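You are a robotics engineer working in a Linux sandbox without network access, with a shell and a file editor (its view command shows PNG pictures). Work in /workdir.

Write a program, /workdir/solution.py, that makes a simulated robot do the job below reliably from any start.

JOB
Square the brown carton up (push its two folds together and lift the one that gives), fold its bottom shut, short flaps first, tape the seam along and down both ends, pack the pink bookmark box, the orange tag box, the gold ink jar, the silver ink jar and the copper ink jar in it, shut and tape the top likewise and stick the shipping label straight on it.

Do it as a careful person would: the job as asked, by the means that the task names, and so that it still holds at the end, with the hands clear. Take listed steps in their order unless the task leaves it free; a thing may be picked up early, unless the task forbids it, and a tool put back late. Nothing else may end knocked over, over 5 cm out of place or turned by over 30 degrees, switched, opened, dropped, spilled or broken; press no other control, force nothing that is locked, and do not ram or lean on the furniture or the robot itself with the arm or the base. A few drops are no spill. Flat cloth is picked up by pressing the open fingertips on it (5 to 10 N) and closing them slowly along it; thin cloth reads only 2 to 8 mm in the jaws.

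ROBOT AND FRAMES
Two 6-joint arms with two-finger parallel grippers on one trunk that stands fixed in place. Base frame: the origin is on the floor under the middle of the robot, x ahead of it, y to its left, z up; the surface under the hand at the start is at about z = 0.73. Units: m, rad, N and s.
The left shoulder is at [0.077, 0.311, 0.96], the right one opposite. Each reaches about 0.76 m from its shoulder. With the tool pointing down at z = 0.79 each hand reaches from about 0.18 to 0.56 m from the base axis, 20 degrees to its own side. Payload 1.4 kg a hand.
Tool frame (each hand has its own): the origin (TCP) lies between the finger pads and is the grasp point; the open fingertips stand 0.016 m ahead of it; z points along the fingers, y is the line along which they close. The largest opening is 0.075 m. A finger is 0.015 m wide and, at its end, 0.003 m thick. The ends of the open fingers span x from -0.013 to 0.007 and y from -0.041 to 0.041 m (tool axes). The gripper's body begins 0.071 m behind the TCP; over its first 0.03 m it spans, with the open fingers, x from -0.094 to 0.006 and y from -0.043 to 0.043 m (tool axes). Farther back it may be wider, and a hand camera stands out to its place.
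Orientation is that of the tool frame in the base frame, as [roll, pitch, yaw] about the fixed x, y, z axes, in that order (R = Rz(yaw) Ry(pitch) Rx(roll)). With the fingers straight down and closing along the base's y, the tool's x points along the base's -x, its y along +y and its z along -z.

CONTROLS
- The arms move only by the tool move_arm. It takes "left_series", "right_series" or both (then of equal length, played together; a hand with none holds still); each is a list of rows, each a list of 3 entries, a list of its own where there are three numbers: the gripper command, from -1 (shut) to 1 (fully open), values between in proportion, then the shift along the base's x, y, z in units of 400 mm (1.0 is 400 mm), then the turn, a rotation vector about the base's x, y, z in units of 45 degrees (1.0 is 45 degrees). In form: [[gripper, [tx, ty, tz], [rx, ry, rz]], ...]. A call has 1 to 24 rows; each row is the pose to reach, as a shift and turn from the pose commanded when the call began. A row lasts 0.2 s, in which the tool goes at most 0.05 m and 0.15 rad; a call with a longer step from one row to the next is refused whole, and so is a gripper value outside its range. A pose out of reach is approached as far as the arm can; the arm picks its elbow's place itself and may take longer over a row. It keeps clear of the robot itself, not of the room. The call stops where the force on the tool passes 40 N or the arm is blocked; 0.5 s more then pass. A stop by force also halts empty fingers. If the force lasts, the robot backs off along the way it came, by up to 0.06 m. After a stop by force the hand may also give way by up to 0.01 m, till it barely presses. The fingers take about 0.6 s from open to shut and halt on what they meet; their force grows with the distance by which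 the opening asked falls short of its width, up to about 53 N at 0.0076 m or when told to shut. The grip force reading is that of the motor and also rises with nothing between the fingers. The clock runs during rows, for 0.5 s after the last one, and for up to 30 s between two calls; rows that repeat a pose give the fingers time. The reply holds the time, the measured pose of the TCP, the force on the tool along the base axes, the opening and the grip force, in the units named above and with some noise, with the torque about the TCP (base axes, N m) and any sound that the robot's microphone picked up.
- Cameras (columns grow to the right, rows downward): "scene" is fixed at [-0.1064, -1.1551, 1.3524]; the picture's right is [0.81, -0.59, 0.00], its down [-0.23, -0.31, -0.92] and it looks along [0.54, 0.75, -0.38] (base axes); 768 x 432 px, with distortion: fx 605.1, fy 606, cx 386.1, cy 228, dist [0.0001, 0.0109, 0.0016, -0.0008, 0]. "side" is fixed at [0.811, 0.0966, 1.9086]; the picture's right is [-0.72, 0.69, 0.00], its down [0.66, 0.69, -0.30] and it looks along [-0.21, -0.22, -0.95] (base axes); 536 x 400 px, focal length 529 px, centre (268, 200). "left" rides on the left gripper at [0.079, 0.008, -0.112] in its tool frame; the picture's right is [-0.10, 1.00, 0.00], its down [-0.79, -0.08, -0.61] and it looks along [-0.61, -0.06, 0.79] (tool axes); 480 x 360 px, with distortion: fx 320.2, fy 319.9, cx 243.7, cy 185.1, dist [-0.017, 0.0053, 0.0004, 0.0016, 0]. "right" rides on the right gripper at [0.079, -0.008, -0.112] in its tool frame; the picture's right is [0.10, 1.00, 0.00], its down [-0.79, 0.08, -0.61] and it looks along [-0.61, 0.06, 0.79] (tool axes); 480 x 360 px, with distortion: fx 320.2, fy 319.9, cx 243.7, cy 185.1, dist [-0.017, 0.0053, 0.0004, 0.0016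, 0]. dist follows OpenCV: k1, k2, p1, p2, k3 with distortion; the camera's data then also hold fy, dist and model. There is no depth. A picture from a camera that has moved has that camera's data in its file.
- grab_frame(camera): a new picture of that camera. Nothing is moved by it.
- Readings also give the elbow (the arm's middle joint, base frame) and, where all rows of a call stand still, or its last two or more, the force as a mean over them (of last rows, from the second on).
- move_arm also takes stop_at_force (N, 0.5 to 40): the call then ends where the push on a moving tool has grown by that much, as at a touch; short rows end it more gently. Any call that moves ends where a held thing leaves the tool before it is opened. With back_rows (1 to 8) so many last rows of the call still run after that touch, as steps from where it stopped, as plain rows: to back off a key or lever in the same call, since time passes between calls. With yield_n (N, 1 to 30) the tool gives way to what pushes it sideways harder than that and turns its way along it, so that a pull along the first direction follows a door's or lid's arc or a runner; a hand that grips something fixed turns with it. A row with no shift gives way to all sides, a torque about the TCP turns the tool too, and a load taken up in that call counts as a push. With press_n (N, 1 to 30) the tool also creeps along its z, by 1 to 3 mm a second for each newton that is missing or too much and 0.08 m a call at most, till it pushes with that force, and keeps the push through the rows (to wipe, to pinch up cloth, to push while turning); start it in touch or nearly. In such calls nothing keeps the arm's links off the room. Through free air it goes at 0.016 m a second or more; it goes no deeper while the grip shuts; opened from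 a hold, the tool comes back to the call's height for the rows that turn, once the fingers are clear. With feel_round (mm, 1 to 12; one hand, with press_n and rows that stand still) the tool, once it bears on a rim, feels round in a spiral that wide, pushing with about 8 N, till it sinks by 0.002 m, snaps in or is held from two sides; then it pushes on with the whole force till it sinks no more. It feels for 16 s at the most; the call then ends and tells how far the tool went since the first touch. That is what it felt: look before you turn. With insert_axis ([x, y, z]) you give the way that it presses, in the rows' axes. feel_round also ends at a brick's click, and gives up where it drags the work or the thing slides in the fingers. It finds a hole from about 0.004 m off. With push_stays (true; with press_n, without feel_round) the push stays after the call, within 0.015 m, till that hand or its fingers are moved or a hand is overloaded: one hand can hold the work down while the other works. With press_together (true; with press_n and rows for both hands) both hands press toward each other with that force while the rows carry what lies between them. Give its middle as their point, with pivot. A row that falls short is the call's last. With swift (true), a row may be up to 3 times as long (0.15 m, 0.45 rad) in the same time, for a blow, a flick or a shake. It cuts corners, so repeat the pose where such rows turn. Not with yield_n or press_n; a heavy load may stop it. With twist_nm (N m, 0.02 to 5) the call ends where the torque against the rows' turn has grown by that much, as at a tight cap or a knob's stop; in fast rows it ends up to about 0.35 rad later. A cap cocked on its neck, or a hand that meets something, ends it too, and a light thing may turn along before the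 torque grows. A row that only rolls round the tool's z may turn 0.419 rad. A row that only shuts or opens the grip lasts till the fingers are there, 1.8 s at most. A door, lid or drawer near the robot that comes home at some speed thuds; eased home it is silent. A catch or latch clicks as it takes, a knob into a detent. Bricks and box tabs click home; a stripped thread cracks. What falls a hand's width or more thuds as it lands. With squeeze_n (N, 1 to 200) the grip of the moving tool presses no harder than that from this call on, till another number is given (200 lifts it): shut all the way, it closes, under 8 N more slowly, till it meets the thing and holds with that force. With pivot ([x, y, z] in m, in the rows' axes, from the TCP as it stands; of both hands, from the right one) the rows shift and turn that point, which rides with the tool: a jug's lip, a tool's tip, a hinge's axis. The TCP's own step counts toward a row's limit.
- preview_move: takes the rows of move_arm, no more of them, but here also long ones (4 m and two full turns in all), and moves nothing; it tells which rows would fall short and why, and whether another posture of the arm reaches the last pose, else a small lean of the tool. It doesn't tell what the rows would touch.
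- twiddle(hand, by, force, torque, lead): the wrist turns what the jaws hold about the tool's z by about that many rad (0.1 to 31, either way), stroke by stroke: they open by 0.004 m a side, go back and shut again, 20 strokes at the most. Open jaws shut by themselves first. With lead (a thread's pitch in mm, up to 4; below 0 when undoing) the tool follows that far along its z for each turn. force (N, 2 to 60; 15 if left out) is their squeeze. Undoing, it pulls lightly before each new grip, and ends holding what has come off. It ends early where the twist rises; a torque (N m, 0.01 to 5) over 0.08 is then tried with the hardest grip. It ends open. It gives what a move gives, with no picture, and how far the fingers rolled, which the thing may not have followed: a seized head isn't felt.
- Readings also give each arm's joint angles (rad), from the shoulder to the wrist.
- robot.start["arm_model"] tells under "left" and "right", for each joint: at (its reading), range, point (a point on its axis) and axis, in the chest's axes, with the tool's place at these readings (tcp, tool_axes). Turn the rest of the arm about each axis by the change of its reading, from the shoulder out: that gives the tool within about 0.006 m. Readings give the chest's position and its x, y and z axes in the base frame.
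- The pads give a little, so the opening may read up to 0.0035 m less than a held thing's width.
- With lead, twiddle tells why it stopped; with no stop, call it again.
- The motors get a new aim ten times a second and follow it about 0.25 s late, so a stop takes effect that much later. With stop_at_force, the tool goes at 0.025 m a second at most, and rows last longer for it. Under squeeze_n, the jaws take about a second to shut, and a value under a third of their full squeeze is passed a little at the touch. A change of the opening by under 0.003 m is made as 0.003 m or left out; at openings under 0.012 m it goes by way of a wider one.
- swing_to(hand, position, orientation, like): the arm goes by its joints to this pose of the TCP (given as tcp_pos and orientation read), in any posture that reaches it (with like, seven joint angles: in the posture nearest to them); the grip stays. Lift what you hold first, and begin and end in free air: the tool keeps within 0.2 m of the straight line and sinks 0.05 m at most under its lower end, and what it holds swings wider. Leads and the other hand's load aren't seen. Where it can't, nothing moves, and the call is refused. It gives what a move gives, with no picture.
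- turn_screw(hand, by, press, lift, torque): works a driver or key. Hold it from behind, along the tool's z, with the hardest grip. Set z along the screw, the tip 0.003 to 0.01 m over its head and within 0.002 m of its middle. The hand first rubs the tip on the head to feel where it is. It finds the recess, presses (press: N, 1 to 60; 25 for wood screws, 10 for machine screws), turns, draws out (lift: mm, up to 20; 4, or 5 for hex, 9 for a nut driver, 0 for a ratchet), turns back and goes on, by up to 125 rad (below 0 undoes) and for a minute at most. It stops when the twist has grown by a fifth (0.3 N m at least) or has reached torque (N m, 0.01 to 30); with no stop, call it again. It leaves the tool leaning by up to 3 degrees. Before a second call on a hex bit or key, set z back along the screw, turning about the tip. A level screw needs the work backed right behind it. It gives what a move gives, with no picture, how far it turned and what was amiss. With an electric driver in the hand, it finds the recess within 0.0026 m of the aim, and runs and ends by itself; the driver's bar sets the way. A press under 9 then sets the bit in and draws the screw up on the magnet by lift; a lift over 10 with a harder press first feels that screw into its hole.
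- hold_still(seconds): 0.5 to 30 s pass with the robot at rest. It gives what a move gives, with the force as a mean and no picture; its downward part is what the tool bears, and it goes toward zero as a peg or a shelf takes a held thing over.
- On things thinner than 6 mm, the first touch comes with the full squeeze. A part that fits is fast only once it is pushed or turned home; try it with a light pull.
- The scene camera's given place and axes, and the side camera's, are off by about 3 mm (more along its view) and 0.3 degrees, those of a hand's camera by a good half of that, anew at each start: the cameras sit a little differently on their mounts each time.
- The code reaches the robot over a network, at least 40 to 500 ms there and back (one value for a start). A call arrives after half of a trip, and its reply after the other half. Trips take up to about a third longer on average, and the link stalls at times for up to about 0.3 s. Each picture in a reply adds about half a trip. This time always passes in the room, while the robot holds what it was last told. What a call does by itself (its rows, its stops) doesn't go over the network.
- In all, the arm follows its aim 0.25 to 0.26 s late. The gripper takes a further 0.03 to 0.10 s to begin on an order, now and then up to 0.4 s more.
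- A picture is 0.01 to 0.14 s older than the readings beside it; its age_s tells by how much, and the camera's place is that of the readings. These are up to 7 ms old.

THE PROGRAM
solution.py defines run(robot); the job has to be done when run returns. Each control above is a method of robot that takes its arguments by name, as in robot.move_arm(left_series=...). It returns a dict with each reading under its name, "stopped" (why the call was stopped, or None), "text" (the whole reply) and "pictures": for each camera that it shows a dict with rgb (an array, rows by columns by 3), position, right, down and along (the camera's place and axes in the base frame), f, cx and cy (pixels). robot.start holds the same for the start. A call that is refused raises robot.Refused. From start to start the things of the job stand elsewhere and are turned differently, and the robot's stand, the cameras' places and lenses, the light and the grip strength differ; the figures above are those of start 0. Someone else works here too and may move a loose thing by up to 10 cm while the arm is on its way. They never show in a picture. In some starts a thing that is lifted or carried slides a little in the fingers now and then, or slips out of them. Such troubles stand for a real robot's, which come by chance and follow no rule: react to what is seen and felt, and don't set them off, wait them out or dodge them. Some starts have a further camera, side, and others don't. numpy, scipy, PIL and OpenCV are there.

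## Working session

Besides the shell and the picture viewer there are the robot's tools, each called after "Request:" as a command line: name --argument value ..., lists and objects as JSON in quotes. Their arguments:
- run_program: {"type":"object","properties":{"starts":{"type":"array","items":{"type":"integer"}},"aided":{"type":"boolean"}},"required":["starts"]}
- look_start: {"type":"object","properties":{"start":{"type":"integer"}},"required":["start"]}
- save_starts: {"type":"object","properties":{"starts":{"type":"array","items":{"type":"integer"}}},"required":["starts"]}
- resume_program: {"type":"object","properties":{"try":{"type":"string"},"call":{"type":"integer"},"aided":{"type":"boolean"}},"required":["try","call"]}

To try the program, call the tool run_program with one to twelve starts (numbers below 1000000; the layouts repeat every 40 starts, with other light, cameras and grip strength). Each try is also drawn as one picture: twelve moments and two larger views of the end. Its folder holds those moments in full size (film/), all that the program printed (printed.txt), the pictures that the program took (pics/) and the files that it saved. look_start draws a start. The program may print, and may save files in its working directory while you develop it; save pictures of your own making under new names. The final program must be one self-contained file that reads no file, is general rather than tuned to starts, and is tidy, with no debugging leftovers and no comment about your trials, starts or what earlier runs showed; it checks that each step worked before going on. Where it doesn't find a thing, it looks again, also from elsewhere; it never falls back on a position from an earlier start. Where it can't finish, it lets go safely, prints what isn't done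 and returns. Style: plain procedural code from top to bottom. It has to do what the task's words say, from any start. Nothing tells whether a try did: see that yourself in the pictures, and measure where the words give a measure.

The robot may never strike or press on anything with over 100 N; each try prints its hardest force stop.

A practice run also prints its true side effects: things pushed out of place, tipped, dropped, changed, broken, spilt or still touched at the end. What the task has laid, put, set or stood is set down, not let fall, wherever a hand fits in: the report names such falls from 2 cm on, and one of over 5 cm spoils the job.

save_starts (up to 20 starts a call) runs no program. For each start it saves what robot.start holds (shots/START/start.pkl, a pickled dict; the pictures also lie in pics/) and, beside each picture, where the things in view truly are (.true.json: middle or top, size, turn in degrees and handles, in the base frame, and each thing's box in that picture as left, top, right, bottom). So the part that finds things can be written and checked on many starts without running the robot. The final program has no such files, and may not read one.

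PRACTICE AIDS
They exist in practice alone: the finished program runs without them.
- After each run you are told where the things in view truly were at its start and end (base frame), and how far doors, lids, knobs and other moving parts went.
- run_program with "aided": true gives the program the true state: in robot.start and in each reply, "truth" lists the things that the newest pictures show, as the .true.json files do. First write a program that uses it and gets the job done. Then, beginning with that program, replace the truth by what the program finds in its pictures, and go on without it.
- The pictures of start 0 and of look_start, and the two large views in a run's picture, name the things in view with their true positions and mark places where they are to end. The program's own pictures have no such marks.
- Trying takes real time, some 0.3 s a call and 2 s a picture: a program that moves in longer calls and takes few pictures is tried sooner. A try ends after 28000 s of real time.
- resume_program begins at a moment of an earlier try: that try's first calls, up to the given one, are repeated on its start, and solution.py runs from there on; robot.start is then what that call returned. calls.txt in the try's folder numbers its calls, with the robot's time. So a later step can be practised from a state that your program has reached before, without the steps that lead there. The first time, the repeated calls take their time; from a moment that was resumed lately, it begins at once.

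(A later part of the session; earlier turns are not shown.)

```bash
cd /workdir && cat tools/cv.py src/dbg.py; cat src/main.py; cat m.sh r.sh; cat exp/common.py exp/full.py
```

```text
import sys; sys.path.insert(0,'/workdir/tools')
from env import *
import env
def replay(r):
    S.update(r[7]); S['last']=r[4]; S['cast']=dict((k,list(v)) for k,v in S['cast'].items()); return picture(r[2],r[3])
K=np.r_[[57.3]*6,[1000]*3,57.3,57.3]
if __name__=='__main__':
  out={}
  for s in (37,0,25,33,29,12):
    start(s); c=own(things(s)); x=vec(*c['middle'][:2],bearing(c['axes'][:,0]))
    rs=[r for r in recs('/workdir/runs/070_start%d'%s) if r[0]=='snap']
    for h in HANDS:
        vs=[];fs=[]
        for r in rs:
            if r[2]==h:
                v=replay(r); f,v['pose'],kn=sight_carton(v,x,11); fs.append(f)
                if f>.6: v['known']=kn; vs.append({k:v[k] for k in ('q','mount','pose','known','name')}); vs[-1]['aim']=S['aim'][h]
        out[s,h]=vs; print(s,h,np.round(fs,2))
  pickle.dump(out,open('/workdir/v/cv.pkl','wb'))
import pickle
REC = open('rec.pkl', 'wb')
LOG = open('log.txt', 'w')
np.set_printoptions(precision=4, suppress=True, linewidth=200, legacy='1.25')


def log(*a):
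    print(*a, file=LOG, flush=True)


def slim(r):
    return {k: v for k, v in r.items() if k != 'pictures'}


def dump(*a):
    pickle.dump(a, REC)
    REC.flush()


def mine():
    return {k: v for k, v in S.items() if k not in ('robot', 'last', 'axes', 'n', 'cache', 'seen', 'fresh')}


def trace(r, plan):
    S['n'] = S.get('n', 0) + 1
    S['fresh'] = {}
    dump('move', S['n'], slim(r), mine(), list(plan))
    for h in plan:
        g, G = goal(h)
        log('  #%d %s' % (S['n'], h[0]), (tip(h) * 1000).round(0), 'e', ((tip(h) - g - G @ S['point'][h]) * 1000).round(0), 'F', np.round(r[h + '_wrist_force']), 'w%.1f/%.0f' % (1000 * r[h + '_gripper_width'], r[h + '_finger_force']), (r['stopped'] or '')[:70])
    for line in r['text'].split('\n'):
        if not line.startswith(('t:', 'stop', 'left_', 'right_', 'chest', 'left joints', 'right joints')) and line:
            log('     !', line)


def truth():
    t = S['last'].get('truth') or []
    t = t['things'] if isinstance(t, dict) else t
    return {x['name']: x for x in t}


def wait(t):
    S['n'] = S.get('n', 0) + 1
    S['last'] = S['robot'].hold_still(seconds=t)


def mark(name):
    wait(0.5)
    dump('move', S['n'], slim(S['last']), mine(), [])
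    log('MARK', name, S['n'])


def resume(robot, run, n):
    begin(robot)
    f = open('/workdir/runs/%s/rec.pkl' % run, 'rb')
    while True:
        try:
            r = pickle.load(f)
        except EOFError:
            break
        if r[0] == 'move' and r[1] <= n:
            S.update(r[3])
    S['n'] = n
    log('resumed', run, n, robot.start.get('t'))



def grab(name):
    S['n'] = S.get('n', 0) + 1
    r = S['robot'].grab_frame(camera=name)
    S['last'] = {**S['last'], **slim(r)}
    S.setdefault('seen', {}).update(truth()); S.setdefault('fresh', {}).update(truth())
    dump('snap', S['n'], name, r['pictures'][name], slim(S['last']), r.get('truth'), {h: np.copy(S['fault'][h]) for h in HANDS}, mine())
    return r['pictures'][name]


# ---------------------------------------------------------------- the job

def let_go():
    """Puts back what the hands hold, frees them from the carton and parks them."""
    for hand in HANDS[::-1]:
        S['point'][hand] = TIP
        name, at = S['taken'].get(hand, (None, None))
        if name is None or width(hand) < 0.01:
            let_off(hand)
            name = None
            grip(hand, min(width(hand) + 0.015, 0.075) if width(hand) > 0.001 else 0, squeeze_n=200)
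        try:
            if 'carton' in S and np.linalg.norm((tip(hand) - S['carton']['middle'])[:2]) < 0.2:
                if not name:
                    withdraw(hand, 0.015 * EZ - 0.05 * goal(hand)[1][:, 2])
                withdraw(hand, max(corners(plates(S['carton']))[:, 2].max() + 0.03 - tip(hand)[2], 0.01) * EZ)
            else:
                withdraw(hand, 0.03 * EZ)
        except Trouble:
            push(**{hand: 0 * EZ})
        if name:
            travel(hand, shifted(at, 0.04 * EZ))
            go(hand, at, step=0.008)
            grip(hand, min(width(hand) + 0.02, 0.075))
            let_off(hand)
            go(hand, shifted(at, 0.05 * EZ))
            note(name, S['at'][name])
    for hand in HANDS:
        park(hand)


def put_gun_back():
    if 'gun' not in S['things']:
        seek('gun', [picture(name) for name in S['fixed']])
    shift_gun(S['home'])
    for hand in HANDS:
        park(hand)


STEPS = ([('finding the things', survey, ()), ('squaring the carton up', square_up, ()), ('standing it on its top', stand, (0,)),
          ('shutting and taping the bottom', seal, (0,)), ('turning the carton over', stand, (1,))]
         + [('packing the ' + TITLES[name], pack, (name,)) for name in SIZES]
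         + [('shutting and taping the top', seal, (1,)), ('taking the label', take_label, ()), ('laying the label on', lay_label, ()),
            ('rubbing the label on', rub_label, ()), ('putting the tape gun back', put_gun_back, ())])


def attempt(what, step, arguments):
    """Tries a step up to four times, letting go after each failure. Tells whether it was done."""
    for _ in range(TRIES):
        try:
            log('STEP', what, S.get('n'), S['last'].get('t'))
            step(*arguments)
            mark(what)
            return True
        except (Trouble, S['robot'].Refused) as trouble:
            print('While %s: %s.' % (what, trouble))
            log('TROUBLE', S.get('n'), trouble)
        for _ in range(3):
            try:
                let_go()
                break
            except (Trouble, S['robot'].Refused) as trouble:
                print('While letting go: %s.' % trouble)
        if S['taken']:
            break
    return False


def work(steps):
    for i, step in enumerate(steps):
        if not attempt(*step):
            print('Not done: %s.' % '; '.join(what for what, _, _ in steps[i:]))
            return
    print('The carton is packed, taped and labelled.')
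#!/bin/bash
cd /workdir; ./mk.sh src/base.py src/dbg.py src/carton.py exp/common.py $(for f in see things survey square turn flaps gun pack label main; do [ -f src/$f.py ] && echo src/$f.py; done) exp/$1.py
#!/bin/bash
# r.sh run n first last : builds a program that resumes there with these steps
cd /workdir; cat > exp/res.py <<E


TRIES = ${5:-2}


def run(robot):
    resume(robot, '$1', $2)
    work(STEPS[$3:$4])
E
./m.sh res


SIDES = ('front', 'left', 'back', 'right')
NAMES = {'pink': 'pink bookmark box', 'orange': 'orange tag box', 'gold': 'gold ink jar', 'silver': 'silver ink jar', 'copper': 'copper ink jar'}

def yawed(deg):
    return rot(EZ, deg)

def truth_carton(t):
    """the carton in its own labelling, from the truth"""
    c = S.get('own') or carton([0, 0, 0], np.eye(3), 2, np.zeros(8))
    c = carton([0, 0, 0], np.eye(3), c['opened'], c['flaps'].copy())
    for n, s, o in (('back', -1, 180), ('left', 1, 0), ('right', 1, 0)):
        if 'brown carton %s wall' % n in t: c['opened'] = o + s * t['brown carton %s wall' % n]['now']
    names = ['brown carton %s wall' % s for s in SIDES] + ['brown carton %s %s flap' % (s, e) for e in ('bottom', 'top') for s in SIDES]
    names[0] = 'brown carton'
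    for k in range(8):
        if names[4 + k] in t: c['flaps'][k] = t[names[4 + k]]['now']
    P, Q = [], []
    for i, (n, b) in enumerate(zip(names, plates(c))):
        if n in t:
            P.append(b[0]); Q.append(t[n]['centre'])
            if i > 3: P.append(hinge(c, i - 4)[0]); Q.append(t[n]['pivot'])
    if len(P) < 4: return None
    P, Q = np.array(P), np.array(Q)
    R = Rotation.align_vectors(Q - Q.mean(0), P - P.mean(0))[0].as_matrix()
    c.update(axes=R, middle=Q.mean(0) - R @ P.mean(0))
    S['own'] = c
    return c

def true_x(name, t=None):
    t = S.get('seen', {}) if t is None else t
    if name == 'flat':
        c = truth_carton(t)
        return None if c is None else vec(*c['middle'][:2], bearing(c['axes'][:, 0]))
    full = {'gun': 'red tape gun', 'label': 'shipping label', **NAMES}.get(name)
    if full in t:
        x = t[full]; p = vec(*x['centre'])
        if name == 'gun': p = p + yawed(x['yaw']) @ vec(.039, .005, 0)
        return vec(p[0], p[1], x['yaw'] + (90 if name == 'label' else 0))

def error(name, x):
    t = true_x(name)
    return '' if t is None else 'ERR %.0f %.0f %.0f' % (*(1000 * (x - t)[:2]), 0 if name in JARS else wrap(x[2] - t[2], 360 if name in ('gun', 'flat') else 180))

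def judge(c, found, i, views):
    t = truth_carton(S.get('fresh', {}))
    text = ''
    if t is not None:
        flip = np.diag(c['axes'].T @ t['axes']).round()
        text = 'ERR %s rot %s open %.0f flaps %s' % ((1000 * (c['middle'] - t['middle'])).round(0), np.degrees(rotvec(c['axes'] @ t['axes'].T)).round(0), c['opened'] - t['opened'], t['flaps'].round(0))
    log('  see #%d' % S.get('n', 0), i, [v['name'][:2] for v in views], 'found %.2f' % found, (1000 * c['middle']).round(0), 'yaw %.0f open %.0f' % (bearing(c['axes'][:, 0]), c['opened']), c['flaps'].round(0), text)
    return c


TRIES = 3


def run(robot):
    begin(robot)
    work(STEPS)
```

```bash
cd /workdir && cat src/pack.py src/gun.py
```

```text
# ---------------------------------------------------------------- packing

SIZES = {'pink': vec(0.16, 0.056, 0.024), 'orange': vec(0.11, 0.055, 0.032),
         'gold': vec(0.039, 0.039, 0.04), 'silver': vec(0.039, 0.039, 0.04), 'copper': vec(0.039, 0.039, 0.04)}
JARS = ('gold', 'silver', 'copper')
# Where each thing goes: along the seam, across it and above the floor. The near end stays free for its flap to be creased.
BERTHS = {'pink': vec(0.02, 0.039, 0), 'orange': vec(0.05, -0.026, 0),
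          'gold': vec(0.078, 0.033, 0.024), 'silver': vec(0.034, 0.033, 0.024), 'copper': vec(0.066, -0.026, 0.032)}
FLOOR = TABLE + 2 * CARD


def item_holds(name, leans, rolls=(0,), offsets=(0,)):
    """Tool poses on a thing, in its own frame; the hand leans toward its camera, which is on the thing's -x side."""
    depth = SIZES[name][2] / 2 - (0.016 if name == 'pink' else 0.019)
    holds = [tip_at(vec(offset, 0, depth + 0.02 * abs(np.sin(np.radians(roll)))), rot(EX, roll) @ rot(EY, -lean) @ frame(-EZ, -EX))
             for lean in leans for roll in rolls for offset in offsets]
    return np.array([h[0] for h in holds]), np.array([h[1] for h in holds])


def spins(name):
    """The turns about the upright that leave a thing as it is."""
    return np.array([rot(EZ, a) for a in range(0, 360, 15 if name in JARS else 180)])


def lift_costs(hand, name, place, axes, holds):
    """For each hold and each spin, the tool's pose on a thing that stands at a place, and what speaks against it."""
    A = axes @ spins(name)
    p, R = place + np.einsum('sij,hj->hsi', A, holds[0]), A[None] @ holds[1][:, None]
    flat, opening = (p.reshape(-1, 3), R.reshape(-1, 3, 3)), min(SIZES[name][1] + 0.022, 0.075)
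    cost = sum(pose_costs(hand, flat[0] + rise * EZ, flat[1], obstacles(name)[1:], None, opening) for rise in (0.003, 0.06))
    cost = cost + 300 * np.maximum(TABLE + 0.035 - (flat[0] + flat[1] @ vec(0.079, 0, -0.115))[:, 2], 0)
    return p, R, cost.reshape(p.shape[:2])


def shaft(c):
    """The open carton's walls and flaps as thick blocks, with the axes along and across its seam."""
    along = seam(c, 1)[1]
    A, high = np.stack([along, cross(EZ, along), EZ], 1), (TALL + FLAP) / 2
    middle = c['middle'] * vec(1, 1, 0) + (TABLE + high) * EZ
    return A, [box(middle + side * (half + 0.1) * A[:, i], A, np.r_[np.roll([0.1, 0.3], i), high]) for i, half in enumerate((LONG / 2, WIDE / 2)) for side in (-1, 1)]


def berth_ways(name, holds):
    """For each hold, the easiest way out of the carton from the thing's berth: its cost and the tool's poses."""
    c = S['carton']
    A, walls = shaft(c)
    size, best = SIZES[name], [(np.inf, None)] * len(holds[0])
    foot = c['middle'] * vec(1, 1, 0) + FLOOR * EZ + A @ BERTHS[name]
    shape, packed = hand_shape('right', size[1] + 0.004)[16:], [S['things'][n][0] for n in SIZES if n != name and n in S['things']]
    rises = np.linspace(0, FLOOR + TALL + FLAP + 0.008 - foot[2], 12)
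    for roll, yaw in [(roll * np.sign(BERTHS[name][1]), yaw) for roll in (5, 10, 15, 20, 25) for yaw in ((-8, 0, 8) if name in JARS else (0,))]:
        B = A @ rot(EX, roll) @ rot(EZ, yaw)
        middle = foot + (np.abs(B[2]) @ size / 2) * EZ - np.sin(np.radians(roll)) * size[2] / 2 * A[:, 1]
        for slant, lean in ((0, 0), (0.3, 0), (0, 12)):
            turn = np.array([rot(cross(foot - shoulder('right'), EZ), np.interp(rise, [0.075, 0.18], [0, lean])) @ B for rise in rises])
            R = turn[:, None] @ holds[1]
            p = middle + holds[0] @ turn.swapaxes(1, 2) + rises[:, None, None] * (EZ * (1 - slant) + slant * R[0, :, :, 2] / R[0, :, 2:, 2])
            q = joints('right', p, R)
            middles, radii, _ = arm_balls('right', q, shape)
            clear = (np.minimum(gaps(middles, walls + obstacles('carton', *SIZES)), gaps(middles, packed + walls[:1]) + 0.012) - radii).min((0, 2))
            cost = (np.maximum(0.016 - clear, 0) / 0.004) ** 2 + (np.maximum(0.2 - slack(q).min(0), 0) / 0.1) ** 2 + (roll / 25) ** 2 + lean / 50
            cost[slack(q).min(0) < 0.04] = np.inf
            best = [min(old, (cost[i], list(zip(p[:, i], R[:, i]))), key=lambda b: b[0]) for i, old in enumerate(best)]
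    return best


def packing_holds(name):
    return item_holds(name, range(-6, 49, 3)) if name in JARS else item_holds(name, range(0, 41, 4), offsets=(-0.015, 0, 0.015))


def surface(place, axes, size):
    """The height of what a thing would stand on there, or None if it is not all on the table or all in the tray."""
    feet = place + np.array([[x, y, 0] for x in (-0.5, 0, 0.5) for y in (-0.5, 0.5)]) * size @ axes.T
    middle, tray, half = S['things']['tray'][0]
    inside = (half[:2] - np.abs((feet - middle) @ tray)[:, :2]).min(1)
    if inside.min() > 0.016:
        return TABLE + 0.004
    if inside.max() < -0.01 and feet[:, 0].min() > S['edge'] + 0.008:
        return TABLE


def relay_plan(hand, name, goodness):
    """Where a hand had best put a thing for the right one to pack it: cost, the tool's poses at both places, and the thing's new place and turn."""
    place, axes, half = S['things'][name][0]
    if name in JARS:
        holds = item_holds(name, range(0, 55, 9))
    else:
        holds = item_holds(name, range(-30, 51, 10), (-14, -7, 0, 7, 14) if name == 'orange' else (-6, 0, 6), (0,) if name == 'orange' else (-0.025, 0, 0.025))
    p, R, take = lift_costs(hand, name, place, axes, holds)
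    take += (4 * (holds[1][:, 2, 1] / 0.24) ** 2 + 30 * np.abs((holds[0] + holds[1] @ TIP)[:, 0]))[:, None]
    if take.min() > 40:
        return np.inf, hand, None, None, None
    others, spots = [b for n, boxes in S['things'].items() if n not in (name, 'tray') for b in boxes], []
    for x in np.arange(0.27, 0.56, 0.02):
        for y in np.arange(-0.12, 0.16, 0.02):
            for yaw in (0,) if name in JARS else range(-30, 91, 15):
                A = rot(EZ, yaw)
                z = surface(vec(x, y, 0), A, 2 * half)
                if z and gaps(vec(x, y, z + half[2]) + np.linspace(-1, 1, 5)[:, None] * (half[0] - half[1]) * A[:, 0], others).min() > half[1] + 0.018:
                    reach = [np.linalg.norm((vec(x, y, 0) - shoulder(h))[:2]) for h in HANDS]
                    spots.append((max((reach[0] - 0.03) * (hand == 'left'), reach[1], 0.4) + 0.0003 * abs(yaw - 20), vec(x, y, z + half[2]), A))
    best, spots = (np.inf, hand, None, None, None), sorted(spots, key=lambda s: s[0])
    for _, spot, A in spots[:60:5 if name in JARS else 2]:
        p2, R2, put = lift_costs(hand, name, spot, A, holds)
        i = (take.min(1) + put.min(1)).argmin()
        cost = take[i].min() + put[i].min() + (lift_costs('right', name, spot, A, packing_holds(name))[2].min(1) + goodness).min()
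        if cost < best[0]:
            best = cost, hand, (p[i, take[i].argmin()], R[i, take[i].argmin()]), (p2[i, put[i].argmin()], R2[i, put[i].argmin()]), vec(*spot[:2], bearing(A[:, 0]))
    return best


def pick(hand, name, at):
    """Takes a thing up with the tool at this pose."""
    open_to(hand, min(SIZES[name][1] + 0.022, 0.075))
    travel(hand, shifted(at, 0.05 * EZ))
    settle(hand, tries=2)
    off = recheck(name, hand)
    must(off, 'the %s was moved' % TITLES[name])
    at, (place, axes, half) = within(off, at), S['things'][name][0]
    go(hand, shifted(at, 0.022 * EZ), step=0.015, rest=0)
    go(hand, at, step=0.006)
    settle(hand, tries=1)
    must(abs(grip(hand, 0, rows=5, squeeze_n=25) - SIZES[name][1] + 0.001) < 0.005, 'the fingers missed the %s' % TITLES[name])
    del S['things'][name]
    line = place + np.linspace(-1, 1, 5)[:, None] * (half[0] - half[1]) * axes[:, 0]
    S['held'][hand] = np.c_[(line - at[0]) @ at[1], np.full(5, half[2])]
    S['load'][hand], S['taken'][hand] = vec(0, 0, 0.016, 0.8), (name, at)
    must(go(hand, shifted(at, 0.06 * EZ), step=0.015), 'the %s slipped from the fingers' % TITLES[name])


def release(hand, name, at, opening):
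    S['load'][hand] = np.zeros(4)
    go(hand, shifted(at, -0.002 * EZ), step=0.004)
    must(width(hand) > SIZES[name][1] - 0.01, 'the %s slipped from the fingers' % TITLES[name])
    grip(hand, SIZES[name][1] + opening)
    let_off(hand)


def pack(name):
    """Puts a thing into the carton with the right hand; where that cannot take it well, it is brought nearer first."""
    if name not in S['things']:
        seek(name, [picture(camera) for camera in S['fixed']])
    view_carton()
    holds = packing_holds(name)
    ways = berth_ways(name, holds)
    goodness = np.array([w[0] for w in ways])
    p, R, cost = lift_costs('right', name, *S['things'][name][0][:2], holds)
    if (cost.min(1) + goodness).min() > goodness.min() + 1.5:
        total, hand, take, put, spot = min((relay_plan(hand, name, goodness) for hand in HANDS), key=lambda relay: relay[0])
        log('relay', hand[0] + name, 'cost %.1f' % (total - goodness.min()), spot)
        if total < (cost.min(1) + goodness).min() + 2:
            park('right')
            pick(hand, name, take)
            travel(hand, shifted(put, 0.05 * EZ))
            go(hand, shifted(put, 0.012 * EZ), step=0.015)
            settle(hand, tries=1)
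            release(hand, name, put, 0.02)
            go(hand, shifted(put, 0.05 * EZ), step=0.02)
            note(name, spot)
            park('left')
            p, R, cost = lift_costs('right', name, *S['things'][name][0][:2], holds)
    i, j = np.unravel_index((cost + goodness[:, None]).argmin(), cost.shape)
    way = ways[i][1]
    log('pack', name, 'cost %.1f %.1f' % (cost[i, j], goodness[i]))
    must(cost[i, j] + goodness[i] < 60, 'the %s is out of reach' % TITLES[name])
    pick('right', name, (p[i, j], R[i, j]))
    travel('right', way[-1])
    settle('right', tries=2)
    go('right', *way[-2:5:-1], step=0.015)
    settle('right', tries=1)
    go('right', *way[5:0:-1], step=0.012)
    release('right', name, way[0], 0.009)
    go('right', *way[1:], step=0.012)
    S['packed'].append(name)
    A = shaft(S['carton'])[0]
    note(name, vec(*(S['carton']['middle'] + A @ BERTHS[name])[:2], bearing(A[:, 0])), FLOOR - TABLE + BERTHS[name][2])
    t = truth().get(NAMES[name])
    log('packed', name, t and ((1000 * (t['centre'] - S['carton']['middle']) @ A).round(0), t['centre'][2], t['tilt'], wrap(t['yaw'] - bearing(A[:, 0]), 180)))


# ---------------------------------------------------------------- the tape gun

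ROLLER, ROLLER_RADIUS = vec(0.104, -0.051, 0), 0.012
GUN_BALLS = np.array([[0, 0, 0, 0.056], [0.104, -0.051, 0.013, 0.014], [0.104, -0.051, -0.013, 0.014], [0.08, -0.035, 0, 0.024]]
                     + [[x, -0.025, 0, 0.018] for x in (-0.125, -0.15, -0.175)])


def lying_gun(x):
    """The gun's frame: the roll's middle, x along the handle to the nose, z along the roll's axis."""
    return placed(x, TABLE + 0.029)


def gun_hold(side, slant, spot=-0.08):
    """The tool's pose on the handle, in the gun's frame; its camera is toward the nose where side is 1."""
    R = rot(EY, -slant) @ frame(-EZ, side * EX)
    return tip_at(vec(spot, -0.025, -0.016), R)


def gun_at(roller, toward, lean):
    """The gun in use: its handle leans from upright by lean, toward the wall where the tape begins."""
    G = rot(cross(toward, EZ), lean) @ np.stack([-EZ, toward, cross(toward, EZ)], 1)
    return roller - G @ ROLLER, G


def beyond(outer, inner):
    """The frame in which inner is the pose that outer is in the base frame."""
    R = outer[1] @ inner[1].T
    return outer[0] - R @ inner[0], R


def grasp_gun(hold):
    """Takes the gun by its handle and lifts it a little."""
    for k in range(4):
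        must(k < 3, 'the tape gun keeps moving')
        open_to('right', 0.05)
        travel('right', shifted(within(lying_gun(S['at']['gun']), hold), 0.055 * EZ))
        settle('right', tries=1)
        if recheck('gun', 'right'):
            break
    start = within(lying_gun(S['at']['gun']), hold)
    go('right', shifted(start, 0.015 * EZ), step=0.02)
    go('right', start, step=0.005)
    settle('right', tries=1)
    must(0.015 < grip('right', 0, rows=5, squeeze_n=200) < 0.028, 'the fingers missed the tape gun')
    S['hold'], S['taken']['right'] = beyond((np.zeros(3), np.eye(3)), hold), ('gun', start)
    S['held']['right'] = np.c_[S['hold'][0] + GUN_BALLS[:, :3] @ S['hold'][1].T, GUN_BALLS[:, 3]]
    S['load']['right'] = np.r_[S['hold'][0] + S['hold'][1] @ vec(-0.01, -0.015, 0), 4.5]
    S['things'].pop('gun')
    must(go('right', shifted(start, 0.04 * EZ), step=0.015), 'the tape gun slipped from the fingers')


def drop_gun(x):
    """Lays the gun down at a place and turn."""
    end = beyond(lying_gun(x), S['hold'])
    travel('right', shifted(end, 0.04 * EZ))
    go('right', shifted(end, 0.012 * EZ), step=0.02)
    S['load']['right'] = np.zeros(4)
    go('right', end, step=0.004)
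    grip('right', 0.05)
    let_off('right')
    go('right', shifted(end, 0.055 * EZ))
    note('gun', x)


def shift_gun(x):
    """Brings the gun to a place and turn, unless it lies about there."""
    for _ in range(3):
        if np.linalg.norm((S['at']['gun'] - x)[:2]) < 0.02 and abs(wrap(S['at']['gun'][2] - x[2])) < 8:
            return
        holds = [(abs(slant - 22) / 30, gun_hold(side, slant)) for side in (-1, 1) for slant in (0, 12, 22, 32)]
        way, cost = easiest('right', [(extra, [shifted(within(lying_gun(at), hold), rise * EZ) + (hold,) for at in (S['at']['gun'], x) for rise in (0.005, 0.055)])
                                      for extra, hold in holds], obstacles('gun')[1:], 0.05)
        log('shift gun', 'cost %.1f' % cost, way[0][2][1][:, 0].round(2))
        grasp_gun(way[0][2])
        drop_gun(x)
        recheck('gun', 'right')
    raise Trouble('the tape gun does not come to lie where it should')


def gun_rest():
    """Where the gun lies between its uses, so that it can be taken the right way round for taping."""
    return vec(max(0.45, S['edge'] + 0.08), min(-0.56, bench()[0][1] - 0.31), 45)


def roller_to(place, lean, force, **kw):
    along = seam(S['carton'], 0)[1]
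    if not go('right', beyond(gun_at(place, along, lean), S['hold']) + (force,), **kw):
        raise Trouble('the tape gun was stopped')
    return tip('right') - place


def roll_face(start, ahead, into, stations):
    """Rolls along a face of the carton through stations of distance, lean and force. Gives the start anew, on the face as it was felt."""
    for gone, lean, force in stations:
        sunk = roller_to(start + gone * ahead, lean, force * into, step=0.012) @ into
        log('     off %.0f' % (1000 * gone), (1000 * (tip('right') - start - gone * ahead) @ shaft(S['carton'])[0]).round(0))
        must(sunk < 0.025, 'the tape gun has left the carton')
        start = start + np.sign(sunk) * np.clip(abs(sunk) - 0.003, 0, 0.008) * into
    return start


def round_edge(edge, ahead, into, lean, force, fall, clear):
    """Creeps on till the roller sinks round an edge by fall, or is clear of it, and gives the start on the next face.
    Close to the edge it presses only with this force, since the soft arm leaps round it and a long leap tears the tape."""
    for gone in np.arange(-0.018, 0.036, 0.0045):
        close = (tip('right') - edge) @ ahead > -0.015
        sunk = roller_to(edge + gone * ahead, lean, (force if close else 4.5) * into, step=0.012) @ into
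        past = (tip('right') - edge) @ ahead
        log('     edge %.0f past %.0f sunk %.0f' % (1000 * gone, 1000 * past, 1000 * sunk), close)
        if sunk > fall or past > clear:
            return edge + past * ahead + ROLLER_RADIUS * into
    raise Trouble('the tape gun did not come round the carton\'s edge')


def tape(end):
    """One stroke: up the far wall, along the seam and down the near wall, where the tape is torn off."""
    grasp_gun(gun_hold(1, 22))
    middle, along = seam(S['carton'], end)
    S['point']['right'] = S['hold'][0] + S['hold'][1] @ ROLLER
    across = cross(EZ, along)
    start = middle + (LONG / 2 + CARD + ROLLER_RADIUS) * along + 0.004 * across - 0.055 * EZ
    travel('right', beyond(gun_at(start + 0.045 * along + 0.06 * EZ, along, 0), S['hold']))
    roller_to(start + 0.03 * along - 0.006 * EZ, -10, 0 * EZ, step=0.02)
    settle('right', tries=1)
    roller_to(start + 0.01 * along - 0.004 * EZ, -10, 0 * EZ, step=0.008, rest=0)
    start = roll_face(start, EZ, -along, [(0.004, -10, 5), (0.019, -10, 5)])
    S['heard'] = ''
    start = roll_face(start, EZ, -along, [(0.031, -10, 5)])
    start = round_edge(start + 0.055 * EZ, EZ, -along, -9, 2.2, 0.015, 0.015)
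    start = roll_face(start + 0.003 * across, -along, -EZ, [(0.007, -3, 5), (0.016, 0, 8), (0.035, 8, 8), (0.07, 10, 8), (0.113, 12, 8)])
    lift_off('left', 0.03 * EZ - 0.01 * along)
    stroke = [beyond(gun_at(middle - s * along + z * EZ, along, lean), S['hold']) for s, z, lean in ((0, 0.012, 12), (0.06, 0.012, 32), (0.12, 0.012, 50), (0.13, -0.06, 54))]
    bear('left', [middle + s * along + 0.058 * across for s in (-0.045, -0.03, -0.015)], 16, [joints('right', *pose) for pose in stroke])
    mark('steady')
    start = roll_face(start, -along, -EZ, [(0.143, 23, 8), (0.173, 35, 8), (0.198, 45, 7)])
    start = round_edge(start - (LONG + 0.005) * along, -along, -EZ, 47, 4, 0.007, 1)
    torn = 'snap' in S['heard']
    for depth, lean in ((0.009, 50), (0.015, 53), (0.025, 54), (0.037, 54), (0.05, 54)):
        miss = roller_to(start - depth * EZ, lean, 5 * along, step=0.012)
        log('     near', depth, (1000 * miss @ shaft(S['carton'])[0]).round(0), 'F', (S['last']['right_wrist_force'] @ shaft(S['carton'])[0]).round(0))
    start = start - depth * EZ
    roller_to(start - 0.004 * along, 54, 0 * EZ, rest=0)
    roller_to(start - 0.05 * along + 0.015 * EZ, 54, 0 * EZ, step=0.008)
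    go('right', shifted(goal('right'), 0.09 * EZ))
    lift_off('left')
    S['point']['right'] = TIP
    log('heard', S['heard'].replace('None', ''))
    park('left')
    drop_gun(gun_rest())
    must(not torn, 'the tape tore')


def tape_shows(view, at, along, across):
    """Whether a strip as wide as the tape stands out by its hue near a place on the carton; None where the view does not show that place."""
    points = at + np.arange(-24, 25)[:, None] * 0.002 * across + vec(-0.004, 0, 0.004)[:, None, None] * along
    hue = np.where(in_sight(view, points[1], []), sample(view['hues'], pixels(view, points)[0]).mean(0) @ vec(1.3, 0.7), np.nan)
    rises = np.array([[np.mean(hue[m + side * np.arange(5, 10)] - hue[m + side * np.arange(14, 19)]) for side in (-1, 1)] for m in range(18, 31)])
    return max(rises.min(1).max(), (-rises).min(1).max()) > 0.09 if np.isfinite(rises).all() else None


def check_tape(end):
    """Looks at the seam and at both ends of the carton, each with the nearer hand."""
    (middle, along), views = seam(S['carton'], end), [picture('scene')]
    across = cross(EZ, along)
    for hand, out in (('right', along), ('left', -along)):
        S['grip'][hand] = -1
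        aim_camera(hand, middle + LONG / 2 * out - 0.02 * EZ, -out - 0.8 * EZ, 0.27)
        views.append(picture(hand))
        park(hand)
        wall = [tape_shows(views[-1], middle + (LONG / 2 + CARD) * out - depth * EZ, EZ, across) for depth in (0.018, 0.032)]
        log('  tape wall', hand, wall)
        must(False not in wall, 'the tape does not run down both ends')
    top = [tape_shows(view, middle + s * along, along, across) for view in views for s in np.linspace(-0.09, 0.09, 7)]
    log('  tape top', top)
    must(top.count(True) >= top.count(False), 'the tape does not cover the seam')


def seal(end):
    """Folds the end that is up shut and tapes it."""
    flaps = range(4 * end, 4 * end + 4)
    if S['carton']['flaps'][flaps].max() < 25:
        shift_gun(gun_rest())
    else:
        view_carton(flaps)
    stand(end, 1.2)
    fold_flaps(end)
    mark('shut')
    tape(end)
    view_carton()
    check_tape(end)
```

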